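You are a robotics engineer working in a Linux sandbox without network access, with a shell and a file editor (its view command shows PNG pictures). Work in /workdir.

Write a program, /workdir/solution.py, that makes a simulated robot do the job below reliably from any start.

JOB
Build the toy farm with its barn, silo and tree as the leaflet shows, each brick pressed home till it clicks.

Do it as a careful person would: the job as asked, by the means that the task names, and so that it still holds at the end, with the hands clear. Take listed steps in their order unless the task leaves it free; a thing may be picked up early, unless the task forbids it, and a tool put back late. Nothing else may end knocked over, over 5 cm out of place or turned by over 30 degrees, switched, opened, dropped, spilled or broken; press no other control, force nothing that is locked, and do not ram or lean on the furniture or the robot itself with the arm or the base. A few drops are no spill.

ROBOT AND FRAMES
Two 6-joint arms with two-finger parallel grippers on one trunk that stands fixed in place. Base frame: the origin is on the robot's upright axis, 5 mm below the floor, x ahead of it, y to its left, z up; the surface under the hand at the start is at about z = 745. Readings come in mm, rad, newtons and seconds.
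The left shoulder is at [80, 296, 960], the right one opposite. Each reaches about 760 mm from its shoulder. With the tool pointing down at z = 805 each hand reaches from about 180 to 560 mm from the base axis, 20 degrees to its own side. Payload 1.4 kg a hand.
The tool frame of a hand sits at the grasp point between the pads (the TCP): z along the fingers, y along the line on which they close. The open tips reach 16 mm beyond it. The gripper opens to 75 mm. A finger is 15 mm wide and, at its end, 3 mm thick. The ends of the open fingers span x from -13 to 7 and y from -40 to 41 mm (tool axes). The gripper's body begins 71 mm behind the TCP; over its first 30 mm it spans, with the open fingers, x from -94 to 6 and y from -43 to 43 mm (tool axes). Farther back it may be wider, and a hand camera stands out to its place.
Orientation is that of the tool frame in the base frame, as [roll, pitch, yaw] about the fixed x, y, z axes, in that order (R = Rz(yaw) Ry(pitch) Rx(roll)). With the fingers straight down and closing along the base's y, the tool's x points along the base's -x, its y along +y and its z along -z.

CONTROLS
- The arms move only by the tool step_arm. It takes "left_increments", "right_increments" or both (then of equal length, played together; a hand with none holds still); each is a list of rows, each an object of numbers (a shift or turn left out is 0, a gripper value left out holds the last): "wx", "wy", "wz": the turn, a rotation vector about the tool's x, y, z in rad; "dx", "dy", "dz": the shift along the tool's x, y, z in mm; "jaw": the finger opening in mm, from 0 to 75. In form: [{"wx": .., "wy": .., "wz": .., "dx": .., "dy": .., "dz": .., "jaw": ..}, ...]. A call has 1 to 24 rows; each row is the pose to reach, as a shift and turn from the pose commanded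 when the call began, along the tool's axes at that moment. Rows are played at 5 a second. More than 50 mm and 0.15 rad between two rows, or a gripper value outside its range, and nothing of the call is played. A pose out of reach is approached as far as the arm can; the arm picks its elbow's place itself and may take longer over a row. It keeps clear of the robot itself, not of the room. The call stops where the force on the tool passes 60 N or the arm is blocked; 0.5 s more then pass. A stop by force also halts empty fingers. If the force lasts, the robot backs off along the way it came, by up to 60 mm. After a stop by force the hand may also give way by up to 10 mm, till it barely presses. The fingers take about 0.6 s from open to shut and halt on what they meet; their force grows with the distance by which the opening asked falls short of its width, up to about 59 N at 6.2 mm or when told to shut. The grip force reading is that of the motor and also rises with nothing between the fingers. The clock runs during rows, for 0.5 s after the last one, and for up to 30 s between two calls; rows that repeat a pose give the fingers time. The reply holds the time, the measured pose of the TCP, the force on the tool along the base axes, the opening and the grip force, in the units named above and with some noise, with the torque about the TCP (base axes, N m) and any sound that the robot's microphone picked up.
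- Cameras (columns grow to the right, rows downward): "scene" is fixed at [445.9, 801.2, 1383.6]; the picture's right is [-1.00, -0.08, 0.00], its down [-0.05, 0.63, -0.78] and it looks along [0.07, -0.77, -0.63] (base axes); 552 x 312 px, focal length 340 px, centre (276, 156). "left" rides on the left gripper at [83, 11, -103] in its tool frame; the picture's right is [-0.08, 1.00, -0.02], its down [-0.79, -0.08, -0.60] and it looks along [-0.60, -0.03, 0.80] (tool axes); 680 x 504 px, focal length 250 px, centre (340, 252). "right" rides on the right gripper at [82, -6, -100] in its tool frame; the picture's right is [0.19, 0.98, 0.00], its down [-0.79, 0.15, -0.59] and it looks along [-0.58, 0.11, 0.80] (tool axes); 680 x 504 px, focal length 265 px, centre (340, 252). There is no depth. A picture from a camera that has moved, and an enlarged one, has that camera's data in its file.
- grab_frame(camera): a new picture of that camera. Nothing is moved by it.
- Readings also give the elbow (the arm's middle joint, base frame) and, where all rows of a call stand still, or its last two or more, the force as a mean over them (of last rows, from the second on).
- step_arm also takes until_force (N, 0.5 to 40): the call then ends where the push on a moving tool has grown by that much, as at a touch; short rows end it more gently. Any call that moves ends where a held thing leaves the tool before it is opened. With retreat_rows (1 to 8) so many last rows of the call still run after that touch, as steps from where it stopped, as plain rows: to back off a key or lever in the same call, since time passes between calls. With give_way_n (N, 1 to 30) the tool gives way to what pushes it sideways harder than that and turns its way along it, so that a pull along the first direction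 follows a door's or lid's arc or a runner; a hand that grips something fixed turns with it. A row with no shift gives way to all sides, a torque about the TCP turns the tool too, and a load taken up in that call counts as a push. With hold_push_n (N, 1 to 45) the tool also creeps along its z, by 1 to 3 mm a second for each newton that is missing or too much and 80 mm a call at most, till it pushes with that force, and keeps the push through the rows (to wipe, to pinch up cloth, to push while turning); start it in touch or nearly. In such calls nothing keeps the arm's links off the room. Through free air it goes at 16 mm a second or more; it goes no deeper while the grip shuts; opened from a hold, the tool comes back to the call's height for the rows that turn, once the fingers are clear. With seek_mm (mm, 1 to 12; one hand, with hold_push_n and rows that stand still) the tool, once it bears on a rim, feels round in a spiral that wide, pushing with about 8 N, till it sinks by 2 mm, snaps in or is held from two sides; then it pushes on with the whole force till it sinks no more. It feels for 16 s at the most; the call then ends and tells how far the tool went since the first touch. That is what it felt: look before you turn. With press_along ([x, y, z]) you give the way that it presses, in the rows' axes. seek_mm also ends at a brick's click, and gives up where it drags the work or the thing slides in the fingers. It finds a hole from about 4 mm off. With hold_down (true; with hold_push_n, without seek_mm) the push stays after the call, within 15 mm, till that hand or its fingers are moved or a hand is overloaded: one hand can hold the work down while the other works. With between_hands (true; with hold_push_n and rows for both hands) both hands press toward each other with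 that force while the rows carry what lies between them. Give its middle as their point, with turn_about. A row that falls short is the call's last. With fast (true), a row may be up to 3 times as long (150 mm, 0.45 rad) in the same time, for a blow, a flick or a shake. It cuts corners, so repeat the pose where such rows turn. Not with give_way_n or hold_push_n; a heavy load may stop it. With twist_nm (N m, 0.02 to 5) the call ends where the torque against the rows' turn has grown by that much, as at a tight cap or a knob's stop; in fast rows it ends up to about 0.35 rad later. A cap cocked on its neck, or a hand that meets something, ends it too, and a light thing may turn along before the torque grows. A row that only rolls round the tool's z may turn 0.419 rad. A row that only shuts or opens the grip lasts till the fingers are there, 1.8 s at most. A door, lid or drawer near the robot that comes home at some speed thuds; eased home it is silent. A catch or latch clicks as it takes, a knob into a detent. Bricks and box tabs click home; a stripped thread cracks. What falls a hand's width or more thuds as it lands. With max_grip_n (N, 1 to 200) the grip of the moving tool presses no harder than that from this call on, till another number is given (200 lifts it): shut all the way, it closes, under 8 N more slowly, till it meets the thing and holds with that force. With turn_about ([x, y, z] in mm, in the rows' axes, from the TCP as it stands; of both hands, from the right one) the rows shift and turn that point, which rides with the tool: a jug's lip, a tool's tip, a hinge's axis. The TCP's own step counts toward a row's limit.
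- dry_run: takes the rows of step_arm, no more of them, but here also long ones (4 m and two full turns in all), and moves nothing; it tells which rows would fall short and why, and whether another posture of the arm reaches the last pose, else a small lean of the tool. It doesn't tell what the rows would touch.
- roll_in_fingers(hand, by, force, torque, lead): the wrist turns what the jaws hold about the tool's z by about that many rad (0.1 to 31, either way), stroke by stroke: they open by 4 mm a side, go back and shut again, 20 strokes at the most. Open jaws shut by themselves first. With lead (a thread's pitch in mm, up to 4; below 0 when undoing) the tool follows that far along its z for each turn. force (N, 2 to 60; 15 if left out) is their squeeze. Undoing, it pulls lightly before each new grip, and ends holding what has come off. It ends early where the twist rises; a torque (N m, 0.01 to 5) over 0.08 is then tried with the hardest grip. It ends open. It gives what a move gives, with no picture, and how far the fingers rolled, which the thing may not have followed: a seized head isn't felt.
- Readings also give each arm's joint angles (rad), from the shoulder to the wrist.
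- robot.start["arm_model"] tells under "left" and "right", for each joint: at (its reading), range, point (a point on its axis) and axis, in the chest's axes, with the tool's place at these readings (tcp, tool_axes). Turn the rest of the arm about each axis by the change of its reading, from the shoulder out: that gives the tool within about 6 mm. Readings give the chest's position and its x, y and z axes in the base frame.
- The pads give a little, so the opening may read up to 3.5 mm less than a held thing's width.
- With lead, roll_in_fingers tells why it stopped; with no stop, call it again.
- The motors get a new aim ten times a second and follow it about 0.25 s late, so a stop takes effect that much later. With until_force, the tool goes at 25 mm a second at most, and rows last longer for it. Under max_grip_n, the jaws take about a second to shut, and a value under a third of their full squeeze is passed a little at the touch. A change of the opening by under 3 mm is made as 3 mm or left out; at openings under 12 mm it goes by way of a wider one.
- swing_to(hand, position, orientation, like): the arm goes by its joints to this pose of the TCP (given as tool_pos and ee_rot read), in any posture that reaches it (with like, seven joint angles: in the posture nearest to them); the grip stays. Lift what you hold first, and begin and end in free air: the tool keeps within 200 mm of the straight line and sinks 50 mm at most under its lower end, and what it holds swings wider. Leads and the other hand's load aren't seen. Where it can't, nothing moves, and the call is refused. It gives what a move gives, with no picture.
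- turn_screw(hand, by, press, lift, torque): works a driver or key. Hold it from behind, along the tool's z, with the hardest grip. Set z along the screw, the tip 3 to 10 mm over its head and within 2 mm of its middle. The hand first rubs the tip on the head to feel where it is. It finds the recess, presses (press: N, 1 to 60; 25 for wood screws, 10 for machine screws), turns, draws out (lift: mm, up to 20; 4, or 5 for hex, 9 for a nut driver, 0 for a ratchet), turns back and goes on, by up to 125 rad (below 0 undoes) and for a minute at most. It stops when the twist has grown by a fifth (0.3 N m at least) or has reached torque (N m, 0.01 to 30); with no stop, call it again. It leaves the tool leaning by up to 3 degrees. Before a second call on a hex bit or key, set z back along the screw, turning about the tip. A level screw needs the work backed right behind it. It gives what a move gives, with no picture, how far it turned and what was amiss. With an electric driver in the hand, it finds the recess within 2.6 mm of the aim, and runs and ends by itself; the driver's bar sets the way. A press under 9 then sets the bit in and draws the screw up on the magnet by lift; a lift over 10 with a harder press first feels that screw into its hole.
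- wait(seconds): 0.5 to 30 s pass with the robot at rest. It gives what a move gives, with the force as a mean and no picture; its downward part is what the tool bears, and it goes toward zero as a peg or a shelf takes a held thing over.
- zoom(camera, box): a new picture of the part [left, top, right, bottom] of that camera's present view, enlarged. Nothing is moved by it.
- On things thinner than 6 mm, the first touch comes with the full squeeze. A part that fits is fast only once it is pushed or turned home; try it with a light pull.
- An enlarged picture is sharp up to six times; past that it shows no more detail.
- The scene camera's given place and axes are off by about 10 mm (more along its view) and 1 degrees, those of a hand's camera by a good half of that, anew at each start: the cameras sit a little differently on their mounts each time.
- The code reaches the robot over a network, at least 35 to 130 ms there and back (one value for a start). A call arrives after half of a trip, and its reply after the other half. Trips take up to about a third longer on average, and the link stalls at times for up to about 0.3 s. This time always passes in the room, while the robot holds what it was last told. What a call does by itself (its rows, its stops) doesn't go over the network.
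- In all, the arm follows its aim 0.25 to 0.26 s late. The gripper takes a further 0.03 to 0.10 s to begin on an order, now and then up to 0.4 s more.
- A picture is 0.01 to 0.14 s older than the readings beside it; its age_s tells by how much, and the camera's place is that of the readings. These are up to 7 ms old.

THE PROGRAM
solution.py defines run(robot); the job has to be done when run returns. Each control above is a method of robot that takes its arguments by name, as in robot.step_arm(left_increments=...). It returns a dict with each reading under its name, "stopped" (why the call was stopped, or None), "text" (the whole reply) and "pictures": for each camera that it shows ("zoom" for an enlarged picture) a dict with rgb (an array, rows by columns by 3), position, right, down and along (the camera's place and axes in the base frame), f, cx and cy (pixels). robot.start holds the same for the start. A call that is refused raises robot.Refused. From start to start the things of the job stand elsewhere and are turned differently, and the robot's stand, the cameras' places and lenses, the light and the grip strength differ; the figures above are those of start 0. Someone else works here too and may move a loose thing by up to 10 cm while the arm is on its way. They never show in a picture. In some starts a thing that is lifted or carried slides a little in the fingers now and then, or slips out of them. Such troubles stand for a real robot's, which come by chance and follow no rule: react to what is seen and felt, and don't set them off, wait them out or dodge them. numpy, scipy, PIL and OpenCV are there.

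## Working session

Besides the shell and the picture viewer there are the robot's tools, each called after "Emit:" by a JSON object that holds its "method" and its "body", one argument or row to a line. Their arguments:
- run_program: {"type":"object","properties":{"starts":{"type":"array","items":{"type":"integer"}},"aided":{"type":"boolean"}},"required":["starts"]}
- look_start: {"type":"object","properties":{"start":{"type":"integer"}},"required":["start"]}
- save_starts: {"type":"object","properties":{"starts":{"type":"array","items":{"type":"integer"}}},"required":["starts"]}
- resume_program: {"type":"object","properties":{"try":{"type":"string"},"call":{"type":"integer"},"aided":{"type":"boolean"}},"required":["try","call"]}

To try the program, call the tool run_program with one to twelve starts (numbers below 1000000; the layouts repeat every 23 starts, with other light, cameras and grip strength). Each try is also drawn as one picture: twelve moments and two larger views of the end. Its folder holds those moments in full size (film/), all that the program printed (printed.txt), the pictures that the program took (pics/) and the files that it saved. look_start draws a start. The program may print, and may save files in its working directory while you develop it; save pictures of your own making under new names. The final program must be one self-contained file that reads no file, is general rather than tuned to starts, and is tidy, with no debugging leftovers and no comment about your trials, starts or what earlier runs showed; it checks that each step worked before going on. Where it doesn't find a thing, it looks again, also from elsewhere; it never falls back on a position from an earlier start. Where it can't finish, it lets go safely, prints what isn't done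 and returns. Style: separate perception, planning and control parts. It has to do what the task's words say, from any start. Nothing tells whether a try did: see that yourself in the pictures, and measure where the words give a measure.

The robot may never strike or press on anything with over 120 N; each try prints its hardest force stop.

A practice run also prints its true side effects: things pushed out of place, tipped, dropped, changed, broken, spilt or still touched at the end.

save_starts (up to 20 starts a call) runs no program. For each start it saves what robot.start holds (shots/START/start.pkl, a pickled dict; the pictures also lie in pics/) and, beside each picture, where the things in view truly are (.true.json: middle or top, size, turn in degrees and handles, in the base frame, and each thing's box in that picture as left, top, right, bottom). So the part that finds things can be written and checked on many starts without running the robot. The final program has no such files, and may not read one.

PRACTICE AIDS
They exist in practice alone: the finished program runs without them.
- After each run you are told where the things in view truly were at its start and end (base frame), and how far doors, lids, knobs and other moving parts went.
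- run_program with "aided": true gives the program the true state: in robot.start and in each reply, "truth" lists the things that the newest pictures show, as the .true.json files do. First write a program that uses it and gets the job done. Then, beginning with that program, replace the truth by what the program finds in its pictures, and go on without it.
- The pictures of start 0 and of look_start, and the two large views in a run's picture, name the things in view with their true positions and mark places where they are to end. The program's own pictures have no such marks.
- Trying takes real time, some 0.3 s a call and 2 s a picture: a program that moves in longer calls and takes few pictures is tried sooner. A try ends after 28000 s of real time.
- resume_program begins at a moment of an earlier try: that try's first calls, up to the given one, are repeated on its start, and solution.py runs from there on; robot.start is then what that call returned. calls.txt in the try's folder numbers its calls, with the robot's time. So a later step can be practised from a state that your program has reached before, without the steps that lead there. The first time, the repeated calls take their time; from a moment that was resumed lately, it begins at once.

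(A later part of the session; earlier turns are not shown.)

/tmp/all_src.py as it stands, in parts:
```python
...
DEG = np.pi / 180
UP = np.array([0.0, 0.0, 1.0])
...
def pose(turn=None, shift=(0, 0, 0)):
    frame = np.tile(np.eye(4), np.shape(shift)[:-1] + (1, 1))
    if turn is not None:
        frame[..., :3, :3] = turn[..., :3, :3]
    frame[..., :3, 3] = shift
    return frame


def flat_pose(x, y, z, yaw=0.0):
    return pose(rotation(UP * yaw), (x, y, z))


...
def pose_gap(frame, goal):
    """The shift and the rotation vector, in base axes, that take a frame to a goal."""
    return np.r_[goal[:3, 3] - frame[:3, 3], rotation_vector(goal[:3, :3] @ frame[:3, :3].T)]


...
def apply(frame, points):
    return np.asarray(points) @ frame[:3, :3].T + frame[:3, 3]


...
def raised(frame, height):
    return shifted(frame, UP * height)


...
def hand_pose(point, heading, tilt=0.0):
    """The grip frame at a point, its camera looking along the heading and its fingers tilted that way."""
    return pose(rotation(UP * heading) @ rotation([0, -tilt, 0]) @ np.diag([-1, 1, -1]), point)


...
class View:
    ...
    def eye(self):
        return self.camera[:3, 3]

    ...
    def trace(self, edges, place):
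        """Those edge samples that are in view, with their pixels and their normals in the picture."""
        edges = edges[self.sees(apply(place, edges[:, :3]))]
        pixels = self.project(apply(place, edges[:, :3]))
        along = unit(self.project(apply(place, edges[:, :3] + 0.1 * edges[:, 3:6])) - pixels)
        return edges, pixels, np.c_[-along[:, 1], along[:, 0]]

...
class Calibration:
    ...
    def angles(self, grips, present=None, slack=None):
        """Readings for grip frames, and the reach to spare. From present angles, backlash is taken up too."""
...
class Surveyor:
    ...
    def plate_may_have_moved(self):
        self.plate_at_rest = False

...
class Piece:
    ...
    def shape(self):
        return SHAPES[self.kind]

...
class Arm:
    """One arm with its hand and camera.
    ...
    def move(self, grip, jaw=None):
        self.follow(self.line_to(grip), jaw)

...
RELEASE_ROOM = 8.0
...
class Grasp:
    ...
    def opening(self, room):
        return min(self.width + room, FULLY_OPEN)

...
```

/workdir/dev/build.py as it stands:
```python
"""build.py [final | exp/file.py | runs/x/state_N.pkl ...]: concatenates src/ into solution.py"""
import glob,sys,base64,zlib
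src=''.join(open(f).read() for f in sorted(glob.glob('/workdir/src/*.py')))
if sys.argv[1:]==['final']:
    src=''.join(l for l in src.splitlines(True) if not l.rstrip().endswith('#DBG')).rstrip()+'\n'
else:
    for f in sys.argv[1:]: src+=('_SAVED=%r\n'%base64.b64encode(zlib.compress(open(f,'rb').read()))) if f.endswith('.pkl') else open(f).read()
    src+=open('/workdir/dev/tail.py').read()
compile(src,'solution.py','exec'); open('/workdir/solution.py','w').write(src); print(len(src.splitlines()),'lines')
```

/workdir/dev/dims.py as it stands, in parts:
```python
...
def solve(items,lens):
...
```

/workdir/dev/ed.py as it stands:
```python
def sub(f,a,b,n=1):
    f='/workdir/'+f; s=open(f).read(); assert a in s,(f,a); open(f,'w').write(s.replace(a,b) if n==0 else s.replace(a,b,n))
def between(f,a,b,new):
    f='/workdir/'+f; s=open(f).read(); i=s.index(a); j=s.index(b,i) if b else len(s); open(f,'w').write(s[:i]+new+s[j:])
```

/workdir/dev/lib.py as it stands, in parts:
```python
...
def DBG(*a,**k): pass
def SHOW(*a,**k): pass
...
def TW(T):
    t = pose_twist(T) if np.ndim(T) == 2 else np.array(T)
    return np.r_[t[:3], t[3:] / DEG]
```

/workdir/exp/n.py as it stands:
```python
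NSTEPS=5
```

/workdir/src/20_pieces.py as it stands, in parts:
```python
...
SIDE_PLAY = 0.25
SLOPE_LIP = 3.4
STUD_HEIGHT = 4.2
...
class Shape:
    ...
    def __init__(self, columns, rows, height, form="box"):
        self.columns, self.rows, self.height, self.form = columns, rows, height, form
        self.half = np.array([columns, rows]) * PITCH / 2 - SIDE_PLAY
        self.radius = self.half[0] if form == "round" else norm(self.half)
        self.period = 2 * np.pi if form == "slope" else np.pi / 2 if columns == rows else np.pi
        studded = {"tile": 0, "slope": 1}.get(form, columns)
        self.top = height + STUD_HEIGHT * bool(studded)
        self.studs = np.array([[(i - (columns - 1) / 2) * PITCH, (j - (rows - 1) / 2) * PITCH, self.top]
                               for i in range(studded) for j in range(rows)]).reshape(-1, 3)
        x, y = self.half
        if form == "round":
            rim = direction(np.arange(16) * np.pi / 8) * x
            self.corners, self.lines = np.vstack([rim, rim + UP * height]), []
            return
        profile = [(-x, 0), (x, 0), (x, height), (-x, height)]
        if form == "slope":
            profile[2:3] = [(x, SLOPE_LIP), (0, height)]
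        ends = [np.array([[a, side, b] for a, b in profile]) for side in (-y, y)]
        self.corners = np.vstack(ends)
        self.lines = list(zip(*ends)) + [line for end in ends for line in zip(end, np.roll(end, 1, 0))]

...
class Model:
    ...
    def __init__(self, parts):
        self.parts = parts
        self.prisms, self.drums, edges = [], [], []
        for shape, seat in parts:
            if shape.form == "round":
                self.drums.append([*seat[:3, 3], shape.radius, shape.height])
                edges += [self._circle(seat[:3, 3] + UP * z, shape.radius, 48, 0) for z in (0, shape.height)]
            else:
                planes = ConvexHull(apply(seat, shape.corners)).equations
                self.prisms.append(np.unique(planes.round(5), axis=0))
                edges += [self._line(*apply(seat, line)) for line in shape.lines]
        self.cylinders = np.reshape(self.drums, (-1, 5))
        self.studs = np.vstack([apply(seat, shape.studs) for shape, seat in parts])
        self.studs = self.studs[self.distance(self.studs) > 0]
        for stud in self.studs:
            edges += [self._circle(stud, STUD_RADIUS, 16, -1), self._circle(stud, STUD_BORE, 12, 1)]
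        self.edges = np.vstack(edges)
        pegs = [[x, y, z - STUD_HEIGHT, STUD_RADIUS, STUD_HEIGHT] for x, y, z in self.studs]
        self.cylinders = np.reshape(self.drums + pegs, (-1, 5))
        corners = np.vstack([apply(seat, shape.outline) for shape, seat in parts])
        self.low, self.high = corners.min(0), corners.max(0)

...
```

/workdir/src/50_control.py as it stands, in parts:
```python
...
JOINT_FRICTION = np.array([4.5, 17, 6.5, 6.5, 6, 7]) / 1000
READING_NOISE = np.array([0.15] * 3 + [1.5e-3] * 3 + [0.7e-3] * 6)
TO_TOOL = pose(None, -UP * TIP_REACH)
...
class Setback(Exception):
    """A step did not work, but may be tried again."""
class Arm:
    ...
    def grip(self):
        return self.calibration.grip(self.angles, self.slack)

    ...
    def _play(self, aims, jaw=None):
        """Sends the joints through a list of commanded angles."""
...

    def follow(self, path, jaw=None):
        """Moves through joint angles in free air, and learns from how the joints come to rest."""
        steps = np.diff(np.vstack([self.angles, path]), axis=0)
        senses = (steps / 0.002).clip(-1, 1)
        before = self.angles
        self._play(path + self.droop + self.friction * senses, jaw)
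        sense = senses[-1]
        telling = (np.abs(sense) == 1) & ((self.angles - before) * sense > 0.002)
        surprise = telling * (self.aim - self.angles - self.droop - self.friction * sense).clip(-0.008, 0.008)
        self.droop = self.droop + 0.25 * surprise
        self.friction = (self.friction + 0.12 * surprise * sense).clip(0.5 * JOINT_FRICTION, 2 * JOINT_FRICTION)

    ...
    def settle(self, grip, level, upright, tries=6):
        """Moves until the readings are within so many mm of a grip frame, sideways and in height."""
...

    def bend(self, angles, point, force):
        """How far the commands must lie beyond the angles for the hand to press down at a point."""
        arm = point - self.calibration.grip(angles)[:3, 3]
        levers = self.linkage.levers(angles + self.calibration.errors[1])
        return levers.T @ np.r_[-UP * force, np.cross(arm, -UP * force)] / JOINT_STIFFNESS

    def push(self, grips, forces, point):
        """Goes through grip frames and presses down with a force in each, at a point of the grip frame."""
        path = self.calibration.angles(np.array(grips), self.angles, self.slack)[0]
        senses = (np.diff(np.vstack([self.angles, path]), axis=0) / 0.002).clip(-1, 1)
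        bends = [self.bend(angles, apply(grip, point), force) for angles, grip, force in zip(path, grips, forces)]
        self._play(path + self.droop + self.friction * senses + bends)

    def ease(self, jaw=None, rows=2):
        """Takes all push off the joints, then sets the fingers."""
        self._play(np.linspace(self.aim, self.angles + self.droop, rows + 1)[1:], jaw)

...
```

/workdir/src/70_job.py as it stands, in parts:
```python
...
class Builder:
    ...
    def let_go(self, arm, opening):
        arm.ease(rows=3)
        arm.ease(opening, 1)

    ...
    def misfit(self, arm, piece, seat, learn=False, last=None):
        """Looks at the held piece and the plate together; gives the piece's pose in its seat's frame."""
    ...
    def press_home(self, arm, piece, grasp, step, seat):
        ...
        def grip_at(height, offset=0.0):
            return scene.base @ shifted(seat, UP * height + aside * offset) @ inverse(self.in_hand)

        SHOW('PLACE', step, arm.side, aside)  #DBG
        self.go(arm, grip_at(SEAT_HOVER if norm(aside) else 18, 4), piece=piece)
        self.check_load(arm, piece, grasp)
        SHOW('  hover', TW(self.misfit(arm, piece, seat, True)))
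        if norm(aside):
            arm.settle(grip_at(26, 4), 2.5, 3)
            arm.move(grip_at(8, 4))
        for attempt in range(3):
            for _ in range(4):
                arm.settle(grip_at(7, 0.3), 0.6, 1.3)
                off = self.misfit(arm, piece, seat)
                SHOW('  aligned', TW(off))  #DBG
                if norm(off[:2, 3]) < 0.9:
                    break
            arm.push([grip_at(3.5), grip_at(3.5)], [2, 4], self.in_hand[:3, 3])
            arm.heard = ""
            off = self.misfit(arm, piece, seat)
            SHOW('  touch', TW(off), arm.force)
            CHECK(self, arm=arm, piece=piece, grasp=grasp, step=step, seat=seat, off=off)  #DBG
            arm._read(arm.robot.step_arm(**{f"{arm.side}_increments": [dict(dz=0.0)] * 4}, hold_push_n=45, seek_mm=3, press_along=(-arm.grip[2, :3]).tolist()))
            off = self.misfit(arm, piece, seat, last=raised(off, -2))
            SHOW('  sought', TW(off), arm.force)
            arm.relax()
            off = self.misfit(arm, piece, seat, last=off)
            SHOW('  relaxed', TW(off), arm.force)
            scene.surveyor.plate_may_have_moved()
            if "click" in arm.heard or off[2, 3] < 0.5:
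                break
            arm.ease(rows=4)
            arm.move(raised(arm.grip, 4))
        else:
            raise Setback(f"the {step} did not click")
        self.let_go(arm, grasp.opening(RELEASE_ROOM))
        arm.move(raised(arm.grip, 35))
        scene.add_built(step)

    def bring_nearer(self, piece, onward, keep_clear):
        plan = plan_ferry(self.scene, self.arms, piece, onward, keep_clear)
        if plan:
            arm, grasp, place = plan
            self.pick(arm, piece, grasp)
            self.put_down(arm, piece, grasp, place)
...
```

```bash
cd /workdir
cd dev && python - <<'EOF'
from ed import *
sub('src/20_pieces.py','SLOPE_LIP = 3.4','UNDER_PLAY = 0.25\nSLOPE_LIP = 3.4')
sub('src/20_pieces.py','np.vstack([rim, rim + UP * height])','np.vstack([rim + UP * UNDER_PLAY, rim + UP * height])')
sub('src/20_pieces.py','[(-x, 0), (x, 0), (x, height)','[(-x, UNDER_PLAY), (x, UNDER_PLAY), (x, height)')
sub('src/20_pieces.py','for z in (0, shape.height)]','for z in (UNDER_PLAY, shape.height)]')
sub('src/50_control.py','''    def bend(self, angles, point, force):''','''    def _to_land(self, grip, point):
        """The turns of the shoulder and the wrist alone that bring a point of the hand, and its heading, to a grip frame."""
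        levers = self.linkage.levers(self.angles + self.calibration.errors[1])
        here = apply(self.grip, point)
        effects = np.c_[levers[:3].T + np.cross(levers[3:].T, here - self.grip[:3, 3]), levers[5]]
        turns = np.zeros(6)
        turns[FINE_JOINTS] = np.linalg.solve(effects[FINE_JOINTS].T, np.r_[apply(grip, point) - here, pose_gap(self.grip, grip)[5]])
        return turns

    def line_up(self, grip, point, radius, within, tries=12):
        """Trims the wrist till the shoulder alone can land a load of some radius. Tells whether it already could.

        A joint that is left alone is held by its friction, so this is finer than any move of the whole arm.
        """
        for count in range(tries):
            turns = self._to_land(grip, point)
            amiss = np.abs(turns) * np.r_[WRIST_LEVERS, radius] > within
            SHOW('    line up', np.round(turns * np.r_[0, 400, WRIST_LEVERS[2:], radius], 2).tolist(), self.angles * 1000 % 100, self.friction * 1000, self.droop * 1000)  #DBG
            if not amiss.any():
                break
            self.follow([self.angles + turns * amiss], decided=True)
        return count == 0

    def land(self, grip, point, force):
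        """Lowers the hand by the shoulder alone onto what lies at a grip frame, and leans on it lightly."""
        turns = [self._to_land(raised(grip, -depth), point) * SHOULDER for depth in (2.5, 4, 4, 4, 4)]
        bend = self.bend(self.angles, apply(self.grip, point), force)
        self._play([self.angles + self.droop + turn + self.friction * np.sign(turn) + bend * share
                    for turn, share in zip(turns, (0, 0, 0.4, 1, 1))])

    def hop(self, height):
        """Lifts the hand a little by the shoulder alone."""
        self.follow([self.angles + self._to_land(raised(self.grip, height), np.zeros(3)) * SHOULDER])

    def bend(self, angles, point, force):''')
sub('src/50_control.py','READING_NOISE =','''FINE_JOINTS = [1, 3, 4, 5]
SHOULDER = np.eye(6)[1]
WRIST_LEVERS = np.array([0, 0, 0, 260, 195])
READING_NOISE =''')
sub('src/50_control.py','def follow(self, path, jaw=None):','def follow(self, path, jaw=None, decided=False):')
sub('src/50_control.py','senses = (steps / 0.002).clip(-1, 1)\n        before','senses = np.sign(steps) if decided else (steps / 0.002).clip(-1, 1)\n        before')
between('src/70_job.py','        for attempt in range(3):','        self.let_go(arm, grasp.opening(RELEASE_ROOM))','''        arm.heard = ""
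        for attempt in range(8):
            arm.settle(grip_at(7, 0.3), 2.0 + attempt * 0.1, 1.8)
            for _ in range(4):
                off = self.misfit(arm, piece, seat)
                SHOW('  aligned', np.round(TW(off), 2).tolist())  #DBG
                if arm.line_up(grip_at(STUD_HEIGHT), self.in_hand[:3, 3], piece.shape.radius, 0.3):
                    break
            arm.land(grip_at(STUD_HEIGHT), self.in_hand[:3, 3], 7)
            off = self.misfit(arm, piece, seat, last=flat_pose(0, 0, 2))
            SHOW('  touch', piece.kind, np.round(TW(off), 2).tolist(), arm.force)  #DBG
            scene.surveyor.plate_may_have_moved()
            if off[2, 3] < 3.7:
                for force in (12, 18, 24, 30, 38, 46):
                    if "click" in arm.heard:
                        break
                    arm.push([pose(grip_at(0), arm.grip[:3, 3])] * 2, [force - 2, force], self.in_hand[:3, 3])
                off = self.misfit(arm, piece, seat, last=pose())
                SHOW('  press', piece.kind, "click" in arm.heard, np.round(TW(off), 2).tolist(), arm.force)  #DBG
            if "click" in arm.heard:
                break
            arm.ease(rows=3)
            arm.hop(2.5)
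        else:
            raise Setback(f"the {step} did not click")
''')
EOF
cd ..; echo "NSTEPS=20" > exp/n.py; python dev/build.py exp/n.py
```

```text
1848 lines
```

Emit:
{"method": "run_program", "body": {
  "starts": [19,4,6,11],
  "aided": true
}}

```text
start 19: the program ran to its end; ended at 435 s after 382 calls; force stops 0; side effects: none; picture: runs/015_start19/film.png
truly, at the start (base frame, mm): beige base plate middle [418.0, 108.0, 749.0], turned -94.0 degrees; red two-by-three brick middle [529.0, -98.0, 756.0], turned -102.0 degrees; red two-by-three brick middle [372.0, 358.0, 756.0], turned -158.0 degrees; yellow two-by-two brick middle [458.0, -154.0, 756.0], turned 21.0 degrees; red two-by-three brick middle [291.0, -256.0, 756.0], turned -66.0 degrees; red two-by-three brick middle [577.0, 226.0, 756.0], turned 101.0 degrees; white three-by-six building plate middle [464.0, 458.0, 749.0], turned 95.0 degrees; red two-by-three brick middle [367.0, -255.0, 756.0], turned -178.0 degrees; grey two-by-three sloped brick middle [324.0, 584.0, 756.0], turned 120.0 degrees; grey two-by-three sloped brick middle [565.0, 121.0, 756.0], turned -127.0 degrees; grey two-by-three sloped brick middle [392.0, 285.0, 756.0], turned 3.0 degrees; grey two-by-three sloped brick middle [309.0, -9.0, 756.0], turned -131.0 degrees; white two-by-three building tile middle [323.0, 227.0, 747.0], turned -68.0 degrees; blue round brick middle [409.0, -28.0, 756.0], turned -47.0 degrees; white round brick middle [418.0, -301.0, 756.0], turned 136.0 degrees; blue round brick middle [626.0, -292.0, 756.0], turned -39.0 degrees
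truly, at the end (base frame, mm): beige base plate middle [417.0, 108.0, 749.0], turned -94.0 degrees; red two-by-three brick middle [616.0, -86.0, 756.0], turned -104.0 degrees; red two-by-three brick middle [388.0, 46.0, 762.0], turned 176.0 degrees; yellow two-by-two brick middle [382.0, 79.0, 762.0], turned 86.0 degrees; red two-by-three brick middle [388.0, 46.0, 782.0], turned -4.0 degrees; red two-by-three brick middle [393.0, 110.0, 762.0], turned -4.0 degrees; white three-by-six building plate middle [390.0, 78.0, 794.0], turned -94.0 degrees; red two-by-three brick middle [393.0, 110.0, 781.0], turned 176.0 degrees; grey two-by-three sloped brick middle [324.0, 584.0, 756.0], turned 120.0 degrees; grey two-by-three sloped brick middle [565.0, 121.0, 756.0], turned -127.0 degrees; grey two-by-three sloped brick middle [392.0, 285.0, 756.0], turned 3.0 degrees; grey two-by-three sloped brick middle [309.0, -9.0, 756.0], turned -131.0 degrees; white two-by-three building tile middle [323.0, 227.0, 747.0], turned -68.0 degrees; blue round brick middle [409.0, -28.0, 756.0], turned -47.0 degrees; white round brick middle [418.0, -301.0, 756.0], turned 136.0 degrees; blue round brick middle [626.0, -292.0, 756.0], turned -39.0 degrees
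CRASH .build(step)
    ~~~~~~~~~~~~~^^^^^^
  File "solution.py", line 1759, in build
    self.pick(arm, piece, grasp)
    ~~~~~~~~~^^^^^^^^^^^^^^^^^^^
  File "solution.py", line 1597, in pick
    raise Setback(f"the {piece.kind} is not where it was")
<run_path>.Setback: the grey slope is not where it was

start 4: the program ran to its end; ended at 612 s after 619 calls; force stops 0; side effects: none; picture: runs/015_start4/film.png
truly, at the start (base frame, mm): beige base plate middle [462.0, 62.0, 742.0], turned -109.0 degrees; red two-by-three brick middle [295.0, 104.0, 749.0], turned -31.0 degrees; red two-by-three brick middle [546.0, -286.0, 749.0], turned 50.0 degrees; yellow two-by-two brick middle [307.0, -139.0, 749.0], turned 84.0 degrees; red two-by-three brick middle [402.0, -397.0, 749.0], turned 46.0 degrees; red two-by-three brick middle [612.0, -141.0, 749.0], turned -105.0 degrees; white three-by-six building plate middle [473.0, 211.0, 742.0], turned -60.0 degrees; red two-by-three brick middle [316.0, 306.0, 749.0], turned -152.0 degrees; grey two-by-three sloped brick middle [467.0, 505.0, 749.0], turned -126.0 degrees; grey two-by-three sloped brick middle [360.0, -120.0, 749.0], turned 166.0 degrees; grey two-by-three sloped brick middle [562.0, 183.0, 749.0], turned -73.0 degrees; grey two-by-three sloped brick middle [363.0, 394.0, 749.0], turned -69.0 degrees; white two-by-three building tile middle [462.0, 332.0, 740.0], turned 53.0 degrees; blue round brick middle [323.0, 190.0, 749.0], turned -139.0 degrees; white round brick middle [301.0, 17.0, 749.0], turned 59.0 degrees; blue round brick middle [525.0, -161.0, 749.0], turned -8.0 degrees
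truly, at the end (base frame, mm): beige base plate middle [425.0, 77.0, 742.0], turned -108.0 degrees; red two-by-three brick middle [383.0, 23.0, 755.0], turned -18.0 degrees; red two-by-three brick middle [402.0, 84.0, 774.0], turned 162.0 degrees; yellow two-by-two brick middle [385.0, 56.0, 755.0], turned 162.0 degrees; red two-by-three brick middle [393.0, 54.0, 800.0], turned -18.0 degrees; white three-by-six building plate middle [393.0, 54.0, 787.0], turned -108.0 degrees; red two-by-three brick middle [402.0, 84.0, 755.0], turned 162.0 degrees; grey two-by-three sloped brick middle [402.0, 84.0, 800.0], turned 72.0 degrees; grey two-by-three sloped brick middle [297.0, -115.0, 749.0], turned 165.0 degrees; grey two-by-three sloped brick middle [388.0, 38.0, 819.0], turned -108.0 degrees; grey two-by-three sloped brick middle [383.0, 23.0, 800.0], turned -108.0 degrees; white two-by-three building tile middle [462.0, 332.0, 740.0], turned 53.0 degrees; blue round brick middle [323.0, 190.0, 749.0], turned -139.0 degrees; white round brick middle [301.0, 17.0, 749.0], turned 59.0 degrees; blue round brick middle [525.0, -161.0, 749.0], turned -8.0 degrees; white round brick middle [312.0, -253.0, 749.0], turned -38.0 degrees
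CRASH e "solution.py", line 1762, in build
    self.bring_nearer(min(pieces, key=lambda piece: norm(piece.middle - scene.base[:3, 3])), onward, swept_by_base(scene, 0))
                      ~~~^^^^^^^^^^^^^^^^^^^^^^^^^^^^^^^^^^^^^^^^^^^^^^^^^^^^^^^^^^^^^^^^^^
ValueError: min() iterable argument is empty

start 6: the program ran to its end; ended at 333 s after 278 calls; force stops 0; side effects: none; picture: runs/015_start6/film.png
truly, at the start (base frame, mm): beige base plate middle [427.0, 116.0, 750.0], turned -79.0 degrees; red two-by-three brick middle [477.0, 573.0, 757.0], turned -70.0 degrees; red two-by-three brick middle [320.0, 599.0, 757.0], turned -60.0 degrees; yellow two-by-two brick middle [296.0, 123.0, 757.0], turned -20.0 degrees; red two-by-three brick middle [600.0, 46.0, 757.0], turned 113.0 degrees; red two-by-three brick middle [482.0, -180.0, 757.0], turned 5.0 degrees; white three-by-six building plate middle [440.0, 330.0, 750.0], turned 49.0 degrees; red two-by-three brick middle [476.0, -267.0, 757.0], turned -22.0 degrees; grey two-by-three sloped brick middle [388.0, -196.0, 757.0], turned -105.0 degrees; grey two-by-three sloped brick middle [331.0, 293.0, 757.0], turned 23.0 degrees; grey two-by-three sloped brick middle [560.0, -233.0, 757.0], turned 130.0 degrees; grey two-by-three sloped brick middle [413.0, -99.0, 757.0], turned 67.0 degrees; white two-by-three building tile middle [332.0, 496.0, 748.0], turned -49.0 degrees; blue round brick middle [407.0, 425.0, 757.0], turned -105.0 degrees; white round brick middle [515.0, 395.0, 757.0], turned 13.0 degrees; blue round brick middle [296.0, -27.0, 757.0], turned 76.0 degrees
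truly, at the end (base frame, mm): beige base plate middle [470.0, 144.0, 750.0], turned -79.0 degrees; red two-by-three brick middle [494.0, 149.0, 763.0], turned -169.0 degrees; red two-by-three brick middle [481.0, 212.0, 763.0], turned -169.0 degrees; yellow two-by-two brick middle [496.0, 182.0, 763.0], turned -79.0 degrees; red two-by-three brick middle [481.0, 212.0, 782.0], turned -169.0 degrees; red two-by-three brick middle [342.0, -92.0, 757.0], turned 0.0 degrees; white three-by-six building plate middle [440.0, 330.0, 750.0], turned 49.0 degrees; red two-by-three brick middle [346.0, -89.0, 780.0], turned -1.0 degrees; grey two-by-three sloped brick middle [388.0, -196.0, 757.0], turned -105.0 degrees; grey two-by-three sloped brick middle [331.0, 293.0, 757.0], turned 23.0 degrees; grey two-by-three sloped brick middle [560.0, -233.0, 757.0], turned 130.0 degrees; grey two-by-three sloped brick middle [413.0, -99.0, 757.0], turned 67.0 degrees; white two-by-three building tile middle [332.0, 496.0, 748.0], turned -49.0 degrees; blue round brick middle [407.0, 425.0, 757.0], turned -105.0 degrees; white round brick middle [515.0, 395.0, 757.0], turned 13.0 degrees; blue round brick middle [296.0, -27.0, 757.0], turned 76.0 degrees
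CRASH r.build(step)
    ~~~~~~~~~~~~~^^^^^^
  File "solution.py", line 1759, in build
    self.pick(arm, piece, grasp)
    ~~~~~~~~~^^^^^^^^^^^^^^^^^^^
  File "solution.py", line 1597, in pick
    raise Setback(f"the {piece.kind} is not where it was")
<run_path>.Setback: the red brick is not where it was

start 11: the program ran to its end; ended at 517 s after 500 calls; force stops 0; side effects: none; picture: runs/015_start11/film.png
truly, at the start (base frame, mm): beige base plate middle [444.0, 62.0, 740.0], turned 20.0 degrees; red two-by-three brick middle [216.0, 471.0, 746.0], turned 97.0 degrees; red two-by-three brick middle [314.0, 297.0, 746.0], turned -92.0 degrees; yellow two-by-two brick middle [300.0, 381.0, 746.0], turned -106.0 degrees; red two-by-three brick middle [584.0, -4.0, 746.0], turned -159.0 degrees; red two-by-three brick middle [451.0, -307.0, 746.0], turned -105.0 degrees; white three-by-six building plate middle [347.0, 544.0, 740.0], turned -32.0 degrees; red two-by-three brick middle [251.0, 205.0, 746.0], turned 115.0 degrees; grey two-by-three sloped brick middle [437.0, -227.0, 746.0], turned 45.0 degrees; grey two-by-three sloped brick middle [618.0, -82.0, 746.0], turned 63.0 degrees; grey two-by-three sloped brick middle [521.0, -107.0, 746.0], turned 146.0 degrees; grey two-by-three sloped brick middle [638.0, -157.0, 746.0], turned 163.0 degrees; white two-by-three building tile middle [446.0, 502.0, 738.0], turned -81.0 degrees; blue round brick middle [351.0, 246.0, 746.0], turned -29.0 degrees; white round brick middle [303.0, 103.0, 746.0], turned 172.0 degrees; blue round brick middle [261.0, 319.0, 746.0], turned 144.0 degrees
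truly, at the end (base frame, mm): beige base plate middle [420.0, 81.0, 740.0], turned 19.0 degrees; red two-by-three brick middle [216.0, 471.0, 746.0], turned 97.0 degrees; red two-by-three brick middle [412.0, 104.0, 753.0], turned -72.0 degrees; yellow two-by-two brick middle [379.0, 101.0, 753.0], turned -71.0 degrees; red two-by-three brick middle [412.0, 104.0, 772.0], turned -71.0 degrees; red two-by-three brick middle [351.0, 84.0, 772.0], turned -72.0 degrees; white three-by-six building plate middle [382.0, 94.0, 785.0], turned 19.0 degrees; red two-by-three brick middle [351.0, 84.0, 753.0], turned 108.0 degrees; grey two-by-three sloped brick middle [437.0, -227.0, 746.0], turned 45.0 degrees; grey two-by-three sloped brick middle [618.0, -82.0, 746.0], turned 63.0 degrees; grey two-by-three sloped brick middle [351.0, 84.0, 798.0], turned -162.0 degrees; grey two-by-three sloped brick middle [638.0, -157.0, 746.0], turned 163.0 degrees; white two-by-three building tile middle [446.0, 502.0, 738.0], turned -81.0 degrees; blue round brick middle [351.0, 246.0, 746.0], turned -29.0 degrees; white round brick middle [303.0, 103.0, 746.0], turned 172.0 degrees; blue round brick middle [261.0, 319.0, 746.0], turned 144.0 degrees
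CRASH e "solution.py", line 1762, in build
    self.bring_nearer(min(pieces, key=lambda piece: norm(piece.middle - scene.base[:3, 3])), onward, swept_by_base(scene, 0))
                      ~~~^^^^^^^^^^^^^^^^^^^^^^^^^^^^^^^^^^^^^^^^^^^^^^^^^^^^^^^^^^^^^^^^^^
ValueError: min() iterable argument is empty
```

```bash
cd /workdir && cat > dev/s1.py <<'EOF'
import sys,glob,re
for d in sorted(glob.glob('/workdir/runs/'+sys.argv[1])):
    print('==',d[14:]); last=None; n=0
    for l in open(d+'/trace.txt'):
        m=re.match(r'\[(\d+) (\d+)s\]\s+(.*)',l)
        if not m: continue
        t=m[3]
        if t.startswith('line up'): n+=1
        if t.startswith('aligned'): last=t[8:]
        if t.startswith('touch'): print(m[1],'lu',n,re.sub(r',','',t[6:t.index(']')+1]),end='\n'); n=0
        if t.startswith('press'): print('        ->',re.sub(r',','',t[t.index(' True' if 'True' in t else ' False'):]))
        if t.startswith(('SETBACK','gone','real')): print(m[1],t[:90])
EOF
python dev/s1.py '015_*'
```

```text
== 015_start11
130 lu 15 red brick [0.05 -0.35 2.87 0.32 -0.46 -0.11]
        ->  True [-0.01 -0.31 -0.06 0.0 -0.12 -0.1] [ 0.1 -0.7 17.1]
163 lu 13 yellow brick [0.19 -0.05 1.7 -0.18 0.82 -0.02]
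        ->  True [1.01 0.07 -0.57 0.12 -0.17 0.19] [ 1.4  0.  12.6]
236 lu 48 red brick [0.4 0.05 2.73 0.41 0.38 -0.03]
        ->  True [0.33 0.07 -0.15 0.01 -0.07 0.04] [ 1.4 -2.  17.6]
307 lu 48 red brick [-0.11 -0.03 3.08 -0.12 0.37 -0.13]
        ->  True [0.4 -0.01 -0.21 -0.0 -0.15 -0.16] [ 1.2  2.4 14.9]
354 lu 13 red brick [-0.09 -0.09 3.12 -0.11 -0.08 -0.09]
        ->  True [-0.41 -0.06 -0.06 0.27 0.55 0.19] [ 1.  -0.7 14.3]
425 lu 48 white plate [-0.11 0.03 3.55 0.11 0.2 0.13]
        ->  True [-0.05 -0.05 0.15 0.04 -0.02 0.05] [ 4.1 -2.7 27.9]
495 lu 43 grey slope [0.59 0.01 3.26 -0.24 -0.04 0.4]
        ->  True [0.37 0.06 0.3 0.27 -0.37 -0.36] [ 1.2 -0.3 10.1]
500 real 633.22 cpu 28.45
== 015_start19
77 gone white round [ 429.7 -304.2  753.7] 0.01 0.25
105 lu 6 red brick [-0.02 -0.32 3.01 0.47 0.19 0.19]
        ->  True [0.01 -0.32 0.01 -0.2 0.08 0.13] [-2.7  1.4 15.3]
114 SETBACK the yellow brick is not where it was
153 lu 23 yellow brick [1.19 0.05 2.45 -0.57 -1.54 0.09]
        ->  True [0.74 0.06 -0.41 -0.05 -0.23 -0.21] [-1.9 -0.9 14.7]
228 lu 48 red brick [0.28 -0.06 3.04 -0.57 -0.32 0.11]
        ->  True [0.36 -0.04 -0.0 0.29 -0.31 -0.02] [ 2.2  0.2 22.2]
239 gone red brick [520.5 -96.2 751.5] 0.01 0.05
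239 SETBACK the red brick is not where it was
241 SETBACK the red brick is not where it was
267 lu 12 red brick [-0.11 -0.13 3.24 0.81 0.63 -0.21]
        ->  True [0.65 0.13 -0.43 0.24 -0.28 0.2] [ 1.1  1.9 16.2]
337 lu 48 red brick [-0.42 -0.16 3.48 -0.06 0.43 -0.44]
        ->  True [0.52 -0.14 -0.1 -0.25 -0.34 -0.1] [-0.2  3.5 23.3]
369 lu 10 white plate [0.31 -0.02 3.46 -0.44 -0.0 0.05]
        ->  True [0.13 -0.01 -0.02 0.04 -0.08 0.01] [ 1.5 -0.1 32.9]
382 SETBACK the grey slope is not where it was
382 real 533.92 cpu 28.9
== 015_start4
140 lu 48 red brick [-0.01 -0.27 3.02 0.31 0.03 0.01]
        ->  True [0.03 -0.3 0.0 -0.11 -0.03 0.08] [ 0.5  0.  14.9]
167 lu 4 yellow brick [-0.11 -0.14 2.67 -0.34 0.75 -0.19]
        ->  True [-0.18 -0.13 0.15 -0.32 0.37 -0.23] [-1.9 -1.6 12.6]
191 lu 3 red brick [-0.02 -0.07 3.14 0.16 0.37 0.11]
        ->  True [-0.31 0.03 -0.03 0.17 0.43 -0.1] [ 0.9  0.1 15.2]
216 lu 4 red brick [0.0 -0.18 3.13 -0.05 0.18 -0.06]
        ->  True [0.27 0.05 0.0 0.12 -0.24 0.11] [ 1.8  2.5 14.8]
262 lu 25 red brick [-0.27 -0.16 3.22 0.1 -0.17 -0.34]
        ->  True [0.5 0.08 -0.23 0.39 -0.44 0.13] [-0.5 -0.9 14.7]
285 lu 3 white plate [-0.03 -0.12 3.5 0.4 -0.02 -0.1]
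        ->  True [-0.03 0.03 0.06 -0.35 0.06 0.03] [ 0.8 -0.9 32.6]
298 gone grey slope [ 360.2 -117.1  746.7] 0.14 0.16
298 SETBACK the grey slope is not where it was
363 lu 48 grey slope [0.03 0.1 3.67 0.05 -0.39 0.37]
        ->  True [-0.1 0.1 0.64 0.58 -0.97 0.14] [ 0.4  0.  34.3]
432 lu 38 red brick [-0.46 -0.15 3.45 0.01 -0.14 -0.22]
        ->  True [0.2 -0.16 0.03 -0.21 -0.49 -0.15] [ 0.7  1.9 22.6]
507 lu 48 grey slope [-0.02 0.02 3.25 0.17 0.32 0.14]
        ->  True [0.07 0.0 0.12 -0.17 -0.3 0.01] [ 0.2 -1.2 19.3]
557 lu 29 grey slope [0.24 0.49 4.5 -0.11 -0.66 0.2]
613 lu 48 grey slope [0.1 -0.17 3.25 -0.62 -0.72 -0.37]
        ->  True [0.16 -0.1 0.34 0.17 -0.59 -0.03] [ 0.3  0.2 13.7]
619 real 807.01 cpu 25.74
== 015_start6
73 gone blue round [285.2 -37.8 755.4] 0.22 0.2
73 gone grey round [423.4 -46.3 755.9] -0.13 0.28
74 gone yellow brick [284.4 112.8 756. ] -0.01 0.33
77 gone red brick [ 465.7 -275.4  756.7] -0.07 0.22
77 gone red brick [ 472.8 -190.2  755.3] 0.17 0.28
77 gone grey slope [ 550.5 -240.4  756.7] 0.11 0.4
77 gone brown round [556.1 -94.  755.3] 0.02 0.34
77 gone grey slope [ 402.8 -109.   756.3] 0.07 0.11
78 gone red brick [587.9  37.8 755.5] 0.14 0.42
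85 gone blue round [392.5 413.5 755.7] -0.07 0.28
85 gone white plate [425.2 318.4 749.8] 0.38 0.73
85 gone white round [500.4 383.3 756.3] 0.03 0.22
86 gone red brick [462.4 562.5 756.1] 0.29 0.41
86 gone white tile [318.6 485.5 751.2] 0.22 0.22
110 lu 10 red brick [-0.05 0.2 2.58 -0.1 0.06 0.07]
        ->  True [0.01 0.26 -0.03 0.22 -0.11 -0.05] [ 0.5 -0.3 12.4]
159 lu 28 yellow brick [0.36 -0.13 -0.12 -0.09 0.38 -0.11]
        ->  True [0.57 -0.15 -0.28 -0.13 0.23 -0.03] [ 0.2 -0.5  5.5]
193 lu 13 red brick [0.4 -0.05 2.55 -0.14 0.11 -0.02]
        ->  True [0.43 -0.04 -0.26 0.04 0.09 -0.02] [1.1 0.  9.2]
233 lu 9 red brick [0.1 -0.09 2.74 0.4 -0.02 -0.08]
        ->  True [0.09 0.38 0.11 0.17 0.1 0.02] [-2.2  0.1  9.6]
241 gone red brick [ 494. -179.  756.] 0.19 0.13
241 SETBACK the red brick is not where it was
256 gone red brick [ 331.7 -102.1  756. ] -0.03 0.32
256 SETBACK the red brick is not where it was
260 gone red brick [ 488.8 -266.3  755.6] -0.08 0.22
260 SETBACK the red brick is not where it was
278 gone red brick [335.4 -99.4 756. ] 0.23 0.07
278 SETBACK the red brick is not where it was
278 real 420.21 cpu 28.09
```

```bash
cd /workdir && awk -F'[][ ]' '$2>=82 && $2<=140' runs/015_start4/trace.txt | grep -v "in hand" | cut -c1-200 | head -40; grep -B0 -E "aligned" runs/015_start4/trace.txt | head -0; echo; grep -E "sighting|weak|approach|SHIFT|base left|PICK|PUT" runs/015_start6/trace.txt | cut -c1-150
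```

```text
[82 115s]   gripped 30.8 [-0.9 -0.  -0.  -0.1 -0.2 -0.2]
[83 116s] PLACE red brick of step 2 left [0. 0. 0.]
[85 118s]   sighting 2.25 [-1.3  0.3  0.1  0.1 -0.1 -0.2]
[85 118s]   hover [ 1.5  2.2 17.8  0.1 -0.3  0.2]
[85 118s]     settle [  1.6  -2.1 -10.8  -0.3  -0.   -0.2] [ 4.8 13.4  7.   5.9  5.2  6.7] [ 0.9 -1.5 -0.3 -0.6  1.  -0.4]
[86 119s]     settle [ 1.  -0.8  0.1 -0.2 -0.3  0.1] [ 4.8 13.3  7.   6.7  5.2  6.5] [ 0.9 -1.8 -0.3 -2.1  1.1 -0. ]
[87 119s]   aligned [0.05, 1.18, 6.95, 0.44, 0.04, -0.14]
[87 119s]     line up [0.0, 2.63, 0.0, -2.38, 0.47, 0.06] [88.7 17.   1.1  0.2 87.  66.8] [ 4.8 13.3  7.   6.7  5.2  6.5] [ 0.9 -1.8 -0.3 -2.1  1.1 -0. ]
[88 120s]     line up [0.0, 2.57, 0.0, -1.72, -0.06, 0.07] [88.5 17.2  0.9 97.9 92.  66.8] [ 4.8 13.3  7.   7.5  4.9  6.5] [ 0.9 -1.8 -0.3 -3.8  0.5 -0. ]
[89 121s]     line up [0.0, 2.53, 0.0, 0.92, -0.14, 0.06] [89.4 17.2  0.8 87.8 91.8 66.9] [ 4.8 13.3  7.   7.1  4.9  6.5] [ 0.9 -1.8 -0.3 -2.9  0.5 -0. ]
[90 122s]     line up [0.0, 2.67, 0.0, 0.56, -0.15, 0.06] [89.5 15.3  2.5 87.4 91.8 67. ] [ 4.8 13.3  7.   7.1  4.9  6.5] [ 0.9 -1.8 -0.3 -2.9  0.5 -0. ]
[91 122s]     line up [0.0, 2.44, 0.0, 0.6, -0.13, 0.06] [89.4 16.4  2.2 87.5 91.8 66.9] [ 4.8 13.3  7.   7.1  4.9  6.5] [ 0.9 -1.8 -0.3 -2.9  0.5 -0. ]
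[92 123s]     line up [0.0, 2.44, 0.0, 0.6, -0.13, 0.06] [89.4 16.4  2.2 87.5 91.8 66.9] [ 4.8 13.3  7.   7.1  4.9  6.5] [ 0.9 -1.8 -0.3 -2.9  0.5 -0. ]
[93 124s]     line up [0.0, 2.44, 0.0, 0.6, -0.13, 0.06] [89.4 16.4  2.2 87.5 91.8 66.9] [ 4.8 13.3  7.   7.1  4.9  6.5] [ 0.9 -1.8 -0.3 -2.9  0.5 -0. ]
[94 125s]     line up [0.0, 2.44, 0.0, 0.6, -0.13, 0.06] [89.4 16.4  2.2 87.5 91.8 66.9] [ 4.8 13.3  7.   7.1  4.9  6.5] [ 0.9 -1.8 -0.3 -2.9  0.5 -0. ]
[95 125s]     line up [0.0, 2.44, 0.0, 0.6, -0.13, 0.06] [89.4 16.4  2.2 87.5 91.8 66.9] [ 4.8 13.3  7.   7.1  4.9  6.5] [ 0.9 -1.8 -0.3 -2.9  0.5 -0. ]
[96 126s]     line up [0.0, 2.44, 0.0, 0.6, -0.13, 0.06] [89.4 16.4  2.2 87.5 91.8 66.9] [ 4.8 13.3  7.   7.1  4.9  6.5] [ 0.9 -1.8 -0.3 -2.9  0.5 -0. ]
[97 127s]     line up [0.0, 2.44, 0.0, 0.6, -0.13, 0.06] [89.4 16.4  2.2 87.5 91.8 66.9] [ 4.8 13.3  7.   7.1  4.9  6.5] [ 0.9 -1.8 -0.3 -2.9  0.5 -0. ]
[98 128s]     line up [0.0, 2.44, 0.0, 0.6, -0.13, 0.06] [89.4 16.4  2.2 87.5 91.8 66.9] [ 4.8 13.3  7.   7.1  4.9  6.5] [ 0.9 -1.8 -0.3 -2.9  0.5 -0. ]
[100 128s]   aligned [-0.48, -1.86, 6.31, -0.24, 0.15, -0.17]
[100 128s]     line up [0.0, 2.07, 0.0, 0.84, -0.09, 0.09] [89.4 16.4  2.2 87.5 91.8 66.9] [ 4.8 13.3  7.   7.1  4.9  6.5] [ 0.9 -1.8 -0.3 -2.9  0.5 -0. ]
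[101 129s]     line up [0.0, 2.07, 0.0, 0.84, -0.09, 0.09] [89.4 16.4  2.2 87.5 91.8 66.9] [ 4.8 13.3  7.   7.1  4.9  6.5] [ 0.9 -1.8 -0.3 -2.9  0.5 -0. ]
[102 130s]     line up [0.0, 2.07, 0.0, 0.84, -0.09, 0.09] [89.4 16.4  2.2 87.5 91.8 66.9] [ 4.8 13.3  7.   7.1  4.9  6.5] [ 0.9 -1.8 -0.3 -2.9  0.5 -0. ]
[103 131s]     line up [0.0, 2.07, 0.0, 0.84, -0.09, 0.09] [89.4 16.4  2.2 87.5 91.8 66.9] [ 4.8 13.3  7.   7.1  4.9  6.5] [ 0.9 -1.8 -0.3 -2.9  0.5 -0. ]
[104 132s]     line up [0.0, 2.07, 0.0, 0.84, -0.09, 0.09] [89.4 16.4  2.2 87.5 91.8 66.9] [ 4.8 13.3  7.   7.1  4.9  6.5] [ 0.9 -1.8 -0.3 -2.9  0.5 -0. ]
[105 132s]     line up [0.0, 2.07, 0.0, 0.84, -0.09, 0.09] [89.4 16.4  2.2 87.5 91.8 66.9] [ 4.8 13.3  7.   7.1  4.9  6.5] [ 0.9 -1.8 -0.3 -2.9  0.5 -0. ]
[106 133s]     line up [0.0, 2.07, 0.0, 0.84, -0.09, 0.09] [89.4 16.4  2.2 87.5 91.8 66.9] [ 4.8 13.3  7.   7.1  4.9  6.5] [ 0.9 -1.8 -0.3 -2.9  0.5 -0. ]
[107 134s]     line up [0.0, 2.07, 0.0, 0.84, -0.09, 0.09] [89.4 16.4  2.2 87.5 91.8 66.9] [ 4.8 13.3  7.   7.1  4.9  6.5] [ 0.9 -1.8 -0.3 -2.9  0.5 -0. ]
[108 134s]     line up [0.0, 2.07, 0.0, 0.84, -0.09, 0.09] [89.4 16.4  2.2 87.5 91.8 66.9] [ 4.8 13.3  7.   7.1  4.9  6.5] [ 0.9 -1.8 -0.3 -2.9  0.5 -0. ]
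[109 135s]     line up [0.0, 2.07, 0.0, 0.84, -0.09, 0.09] [89.4 16.4  2.2 87.5 91.8 66.9] [ 4.8 13.3  7.   7.1  4.9  6.5] [ 0.9 -1.8 -0.3 -2.9  0.5 -0. ]
[110 136s]     line up [0.0, 2.07, 0.0, 0.84, -0.09, 0.09] [89.4 16.4  2.2 87.5 91.8 66.9] [ 4.8 13.3  7.   7.1  4.9  6.5] [ 0.9 -1.8 -0.3 -2.9  0.5 -0. ]
[111 137s]     line up [0.0, 2.07, 0.0, 0.84, -0.09, 0.09] [89.4 16.4  2.2 87.5 91.8 66.9] [ 4.8 13.3  7.   7.1  4.9  6.5] [ 0.9 -1.8 -0.3 -2.9  0.5 -0. ]
[113 137s]   aligned [-0.47, -1.88, 6.28, -0.28, 0.2, -0.24]
[113 137s]     line up [0.0, 2.05, 0.0, 0.89, -0.05, 0.12] [89.4 16.4  2.2 87.5 91.8 66.9] [ 4.8 13.3  7.   7.1  4.9  6.5] [ 0.9 -1.8 -0.3 -2.9  0.5 -0. ]
[114 138s]     line up [0.0, 2.05, 0.0, 0.89, -0.05, 0.12] [89.4 16.4  2.2 87.5 91.8 66.9] [ 4.8 13.3  7.   7.1  4.9  6.5] [ 0.9 -1.8 -0.3 -2.9  0.5 -0. ]
[115 139s]     line up [0.0, 2.05, 0.0, 0.89, -0.05, 0.12] [89.4 16.4  2.2 87.5 91.8 66.9] [ 4.8 13.3  7.   7.1  4.9  6.5] [ 0.9 -1.8 -0.3 -2.9  0.5 -0. ]
[116 140s]     line up [0.0, 2.05, 0.0, 0.89, -0.05, 0.12] [89.4 16.4  2.2 87.5 91.8 66.9] [ 4.8 13.3  7.   7.1  4.9  6.5] [ 0.9 -1.8 -0.3 -2.9  0.5 -0. ]
[117 140s]     line up [0.0, 2.05, 0.0, 0.89, -0.05, 0.12] [89.4 16.4  2.2 87.5 91.8 66.9] [ 4.8 13.3  7.   7.1  4.9  6.5] [ 0.9 -1.8 -0.3 -2.9  0.5 -0. ]
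[118 141s]     line up [0.0, 2.05, 0.0, 0.89, -0.05, 0.12] [89.4 16.4  2.2 87.5 91.8 66.9] [ 4.8 13.3  7.   7.1  4.9  6.5] [ 0.9 -1.8 -0.3 -2.9  0.5 -0. ]
[119 142s]     line up [0.0, 2.05, 0.0, 0.89, -0.05, 0.12] [89.4 16.4  2.2 87.5 91.8 66.9] [ 4.8 13.3  7.   7.1  4.9  6.5] [ 0.9 -1.8 -0.3 -2.9  0.5 -0. ]

[8 10s]   base refit weak None
[8 10s]   sighting 1.99 [-0.1  0.  -0.1  0.1  4.3  0.1]
[10 14s]   base refit weak (np.float32(0.18660703), np.float32(0.19030306), 0.8838983050847458)
[10 14s]   sighting 6.68 [ 8.   1.7  1.1  0.1 -0.5  0. ]
[12 18s]   sighting 1.0 [ 1.8 -0.7 -1.2 -0.4  0.1 -0.1]
[14 21s]   sighting 0.77 [-0.2  0.4  0.6  0.   0.1  0. ]
[16 25s]   base refit weak (np.float32(0.061599024), np.float32(0.17864256), 0.9190677966101695)
[16 25s]   sighting 1082.31 [-26.  -15.9  -0.1  -0.1   0.1  -0.2]
[16 25s]   sighting 0.56 [-0.  -0.   0.4 -0.1  0.1  0. ]
[34 48s]   base refit weak (np.float32(0.14014636), np.float32(0.008062333), 0.994641384995878)
[34 48s]   sighting 17.87 [-23.  -11.4  15.8   1.5  -3.2  -2. ]
[36 52s]   sighting 3.53 [-0.5 -0.1 -1.5  0.3 -0.5  0.1]
[38 55s]   sighting 1.55 [ 0.  -0.2  1.3  0.  -0.2  0.1]
[40 58s]   sighting 0.66 [-0.4 -0.7 -1.3 -0.   0.1 -0. ]
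[42 62s]   sighting 1.36 [ 0.3  0.   0.8  0.1 -0.  -0.1]
[87 108s] PICK red brick left [321.  602.8 757. ] tilt 8.0 width 31.5
[89 116s]   approach True [-0.5 -0.3  0.4] -0.16
[97 126s]   base refit weak (np.float32(0.061234925), np.float32(0.19639575), 0.52)
[97 126s]   sighting 460.0 [-19.7 -13.6   0.7  -0.1   0.   -0.2]
[97 126s]   sighting 0.58 [ 0.   0.   0.6 -0.1  0.   0. ]
[115 140s] PICK yellow brick left [304.4 123.5 756.3] tilt 8.0 width 31.5
[117 143s]   approach True [0.4 0.6 0. ] 0.01
[124 152s]   sighting 0.62 [-0.  -0.   0.5 -0.1 -0.   0. ]
[163 182s] PICK red brick left [479.9 579.3 756. ] tilt 8.0 width 47.5
[165 187s]   approach True [4.9 1.  2.8] -0.3
[173 197s]   sighting 1.35 [ 0.  -0.  -0.1 -0.2  0.1  0. ]
[198 217s] PICK red brick left [609.6  49.6 755.8] tilt 39.0 width 31.5
[200 220s]   approach True [-0.9 -1.   0.4] -0.17
[206 226s] PUT red brick [316.1  97.4 746.3]
[211 236s] PICK red brick left [314.9  97.  755.9] tilt 8.0 width 31.5
[213 240s]   approach True [ 1.  -0.6  0.3] 0.1
[221 248s]   sighting 2.02 [-0.  -0.  -0.5 -0.2  0.2 -0. ]
[238 261s] PICK red brick right [ 494. -179.  756.] tilt 8.0 width 31.5
[241 270s]   approach False [0. 0. 0.] 0.0
[241 270s] PICK red brick right [ 471.6 -190.2  756.7] tilt 8.0 width 31.5
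[243 272s]   approach True [0.8 0.1 0.8] 0.01
[248 276s] PUT red brick [ 334.1 -100.6  746.4]
[253 284s] PICK red brick left [ 331.7 -102.1  756. ] tilt 8.0 width 31.5
[256 295s]   approach False [0. 0. 0.] 0.0
[256 295s] PICK red brick right [ 488.8 -266.3  755.6] tilt 8.0 width 31.5
[260 306s]   approach False [0. 0. 0.] 0.0
[260 306s] PICK red brick right [ 465.7 -277.   756.8] tilt 8.0 width 31.5
[262 308s]   approach True [0.7 0.4 0.7] 0.08
[270 315s] PUT red brick [ 334.1 -100.6  746.4]
[275 322s] PICK red brick left [335.4 -99.4 756. ] tilt 8.0 width 31.5
[278 332s]   approach False [0. 0. 0.] 0.0
```

```bash
cd /workdir
cat > exp/inc.py <<'EOF'
def run(robot):
    arm = Arm(robot, 'left')
    arm.move(hand_pose([420, 120, 830], -0.2, 8 * DEG))
    for j, stepsize, n in ((3, 0.7, 26), (4, -0.7, 22), (0, 0.5, 22), (5, 1.0, 16)):
        arm.ease(); q0 = arm.angles.copy(); aim = arm.aim.copy()
        aim[j] += np.sign(stepsize) * (arm.friction[j] - 0.003)
        for k in range(n):
            aim[j] += stepsize / 1000
            arm._play([aim.copy()])
            SHOW(j, (aim - q0)[j] * 1000, (arm.angles - q0) * 1000)
EOF
python dev/build.py exp/inc.py; grep -E "missing|new|gone" runs/015_start11/trace.txt | cut -c1-130
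```

```text
1857 lines
[18 32s]   new red brick [260.5 206.6 742.7] 25.35 0.89 1.02 []
[18 32s]   new white round [311.8 104.6 742.9] -7.7 0.83 1.05 []
[18 32s]   new white round [339.1 -16.3 743.1] -5.85 0.78 1.0 []
[18 32s]   new blue round [361.7 247.6 742. ] -29.46 0.9 0.77 []
[19 32s]   new blue round [271.2 320.4 742.9] -36.47 0.89 0.93 []
[19 32s]   new yellow brick [310.2 382.9 742.5] -16.14 0.86 0.94 []
[19 32s]   new red brick [324.8 298.9 742.1] -2.54 0.91 0.82 []
[19 32s]   new green beam [472.8 260.2 741.8] 51.96 0.88 0.56 []
[20 32s]   new white tile [456.  502.7 737.1] 8.57 0.82 0.82 []
[22 36s]   new white round [555.  294.2 742.8] -40.92 0.76 0.9 []
[26 39s]   new red brick [592.1  -2.9 740.9] 110.44 0.92 0.8 []
[44 72s]   new red brick [ 462.7 -307.5  742.3] -14.65 0.86 0.5 []
[44 72s]   new grey slope [ 447.9 -227.5  742.9] 44.85 0.67 0.49 []
[49 76s]   new grey slope [ 530.9 -107.9  742.1] 145.46 0.84 0.68 []
[49 76s]   new brown round [ 502.8 -199.5  741.9] 0.86 0.81 0.46 []
[50 76s]   new green brick [ 373.7 -126.9  742. ] -13.0 0.94 0.96 []
[53 79s]   new grey slope [ 645.4 -158.7  742.7] 163.09 0.78 0.84 []
[53 79s]   new grey slope [626.  -83.9 742. ] 63.16 0.59 0.61 []
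[86 115s]   new white plate [355.1 546.2 736.2] -31.78 0.94 1.08 []
[87 115s] missing {'red brick'} [('white round', [0.10000000149011612, 0.11999999731779099, 0.12999999523162842, 0.109999999403953
```

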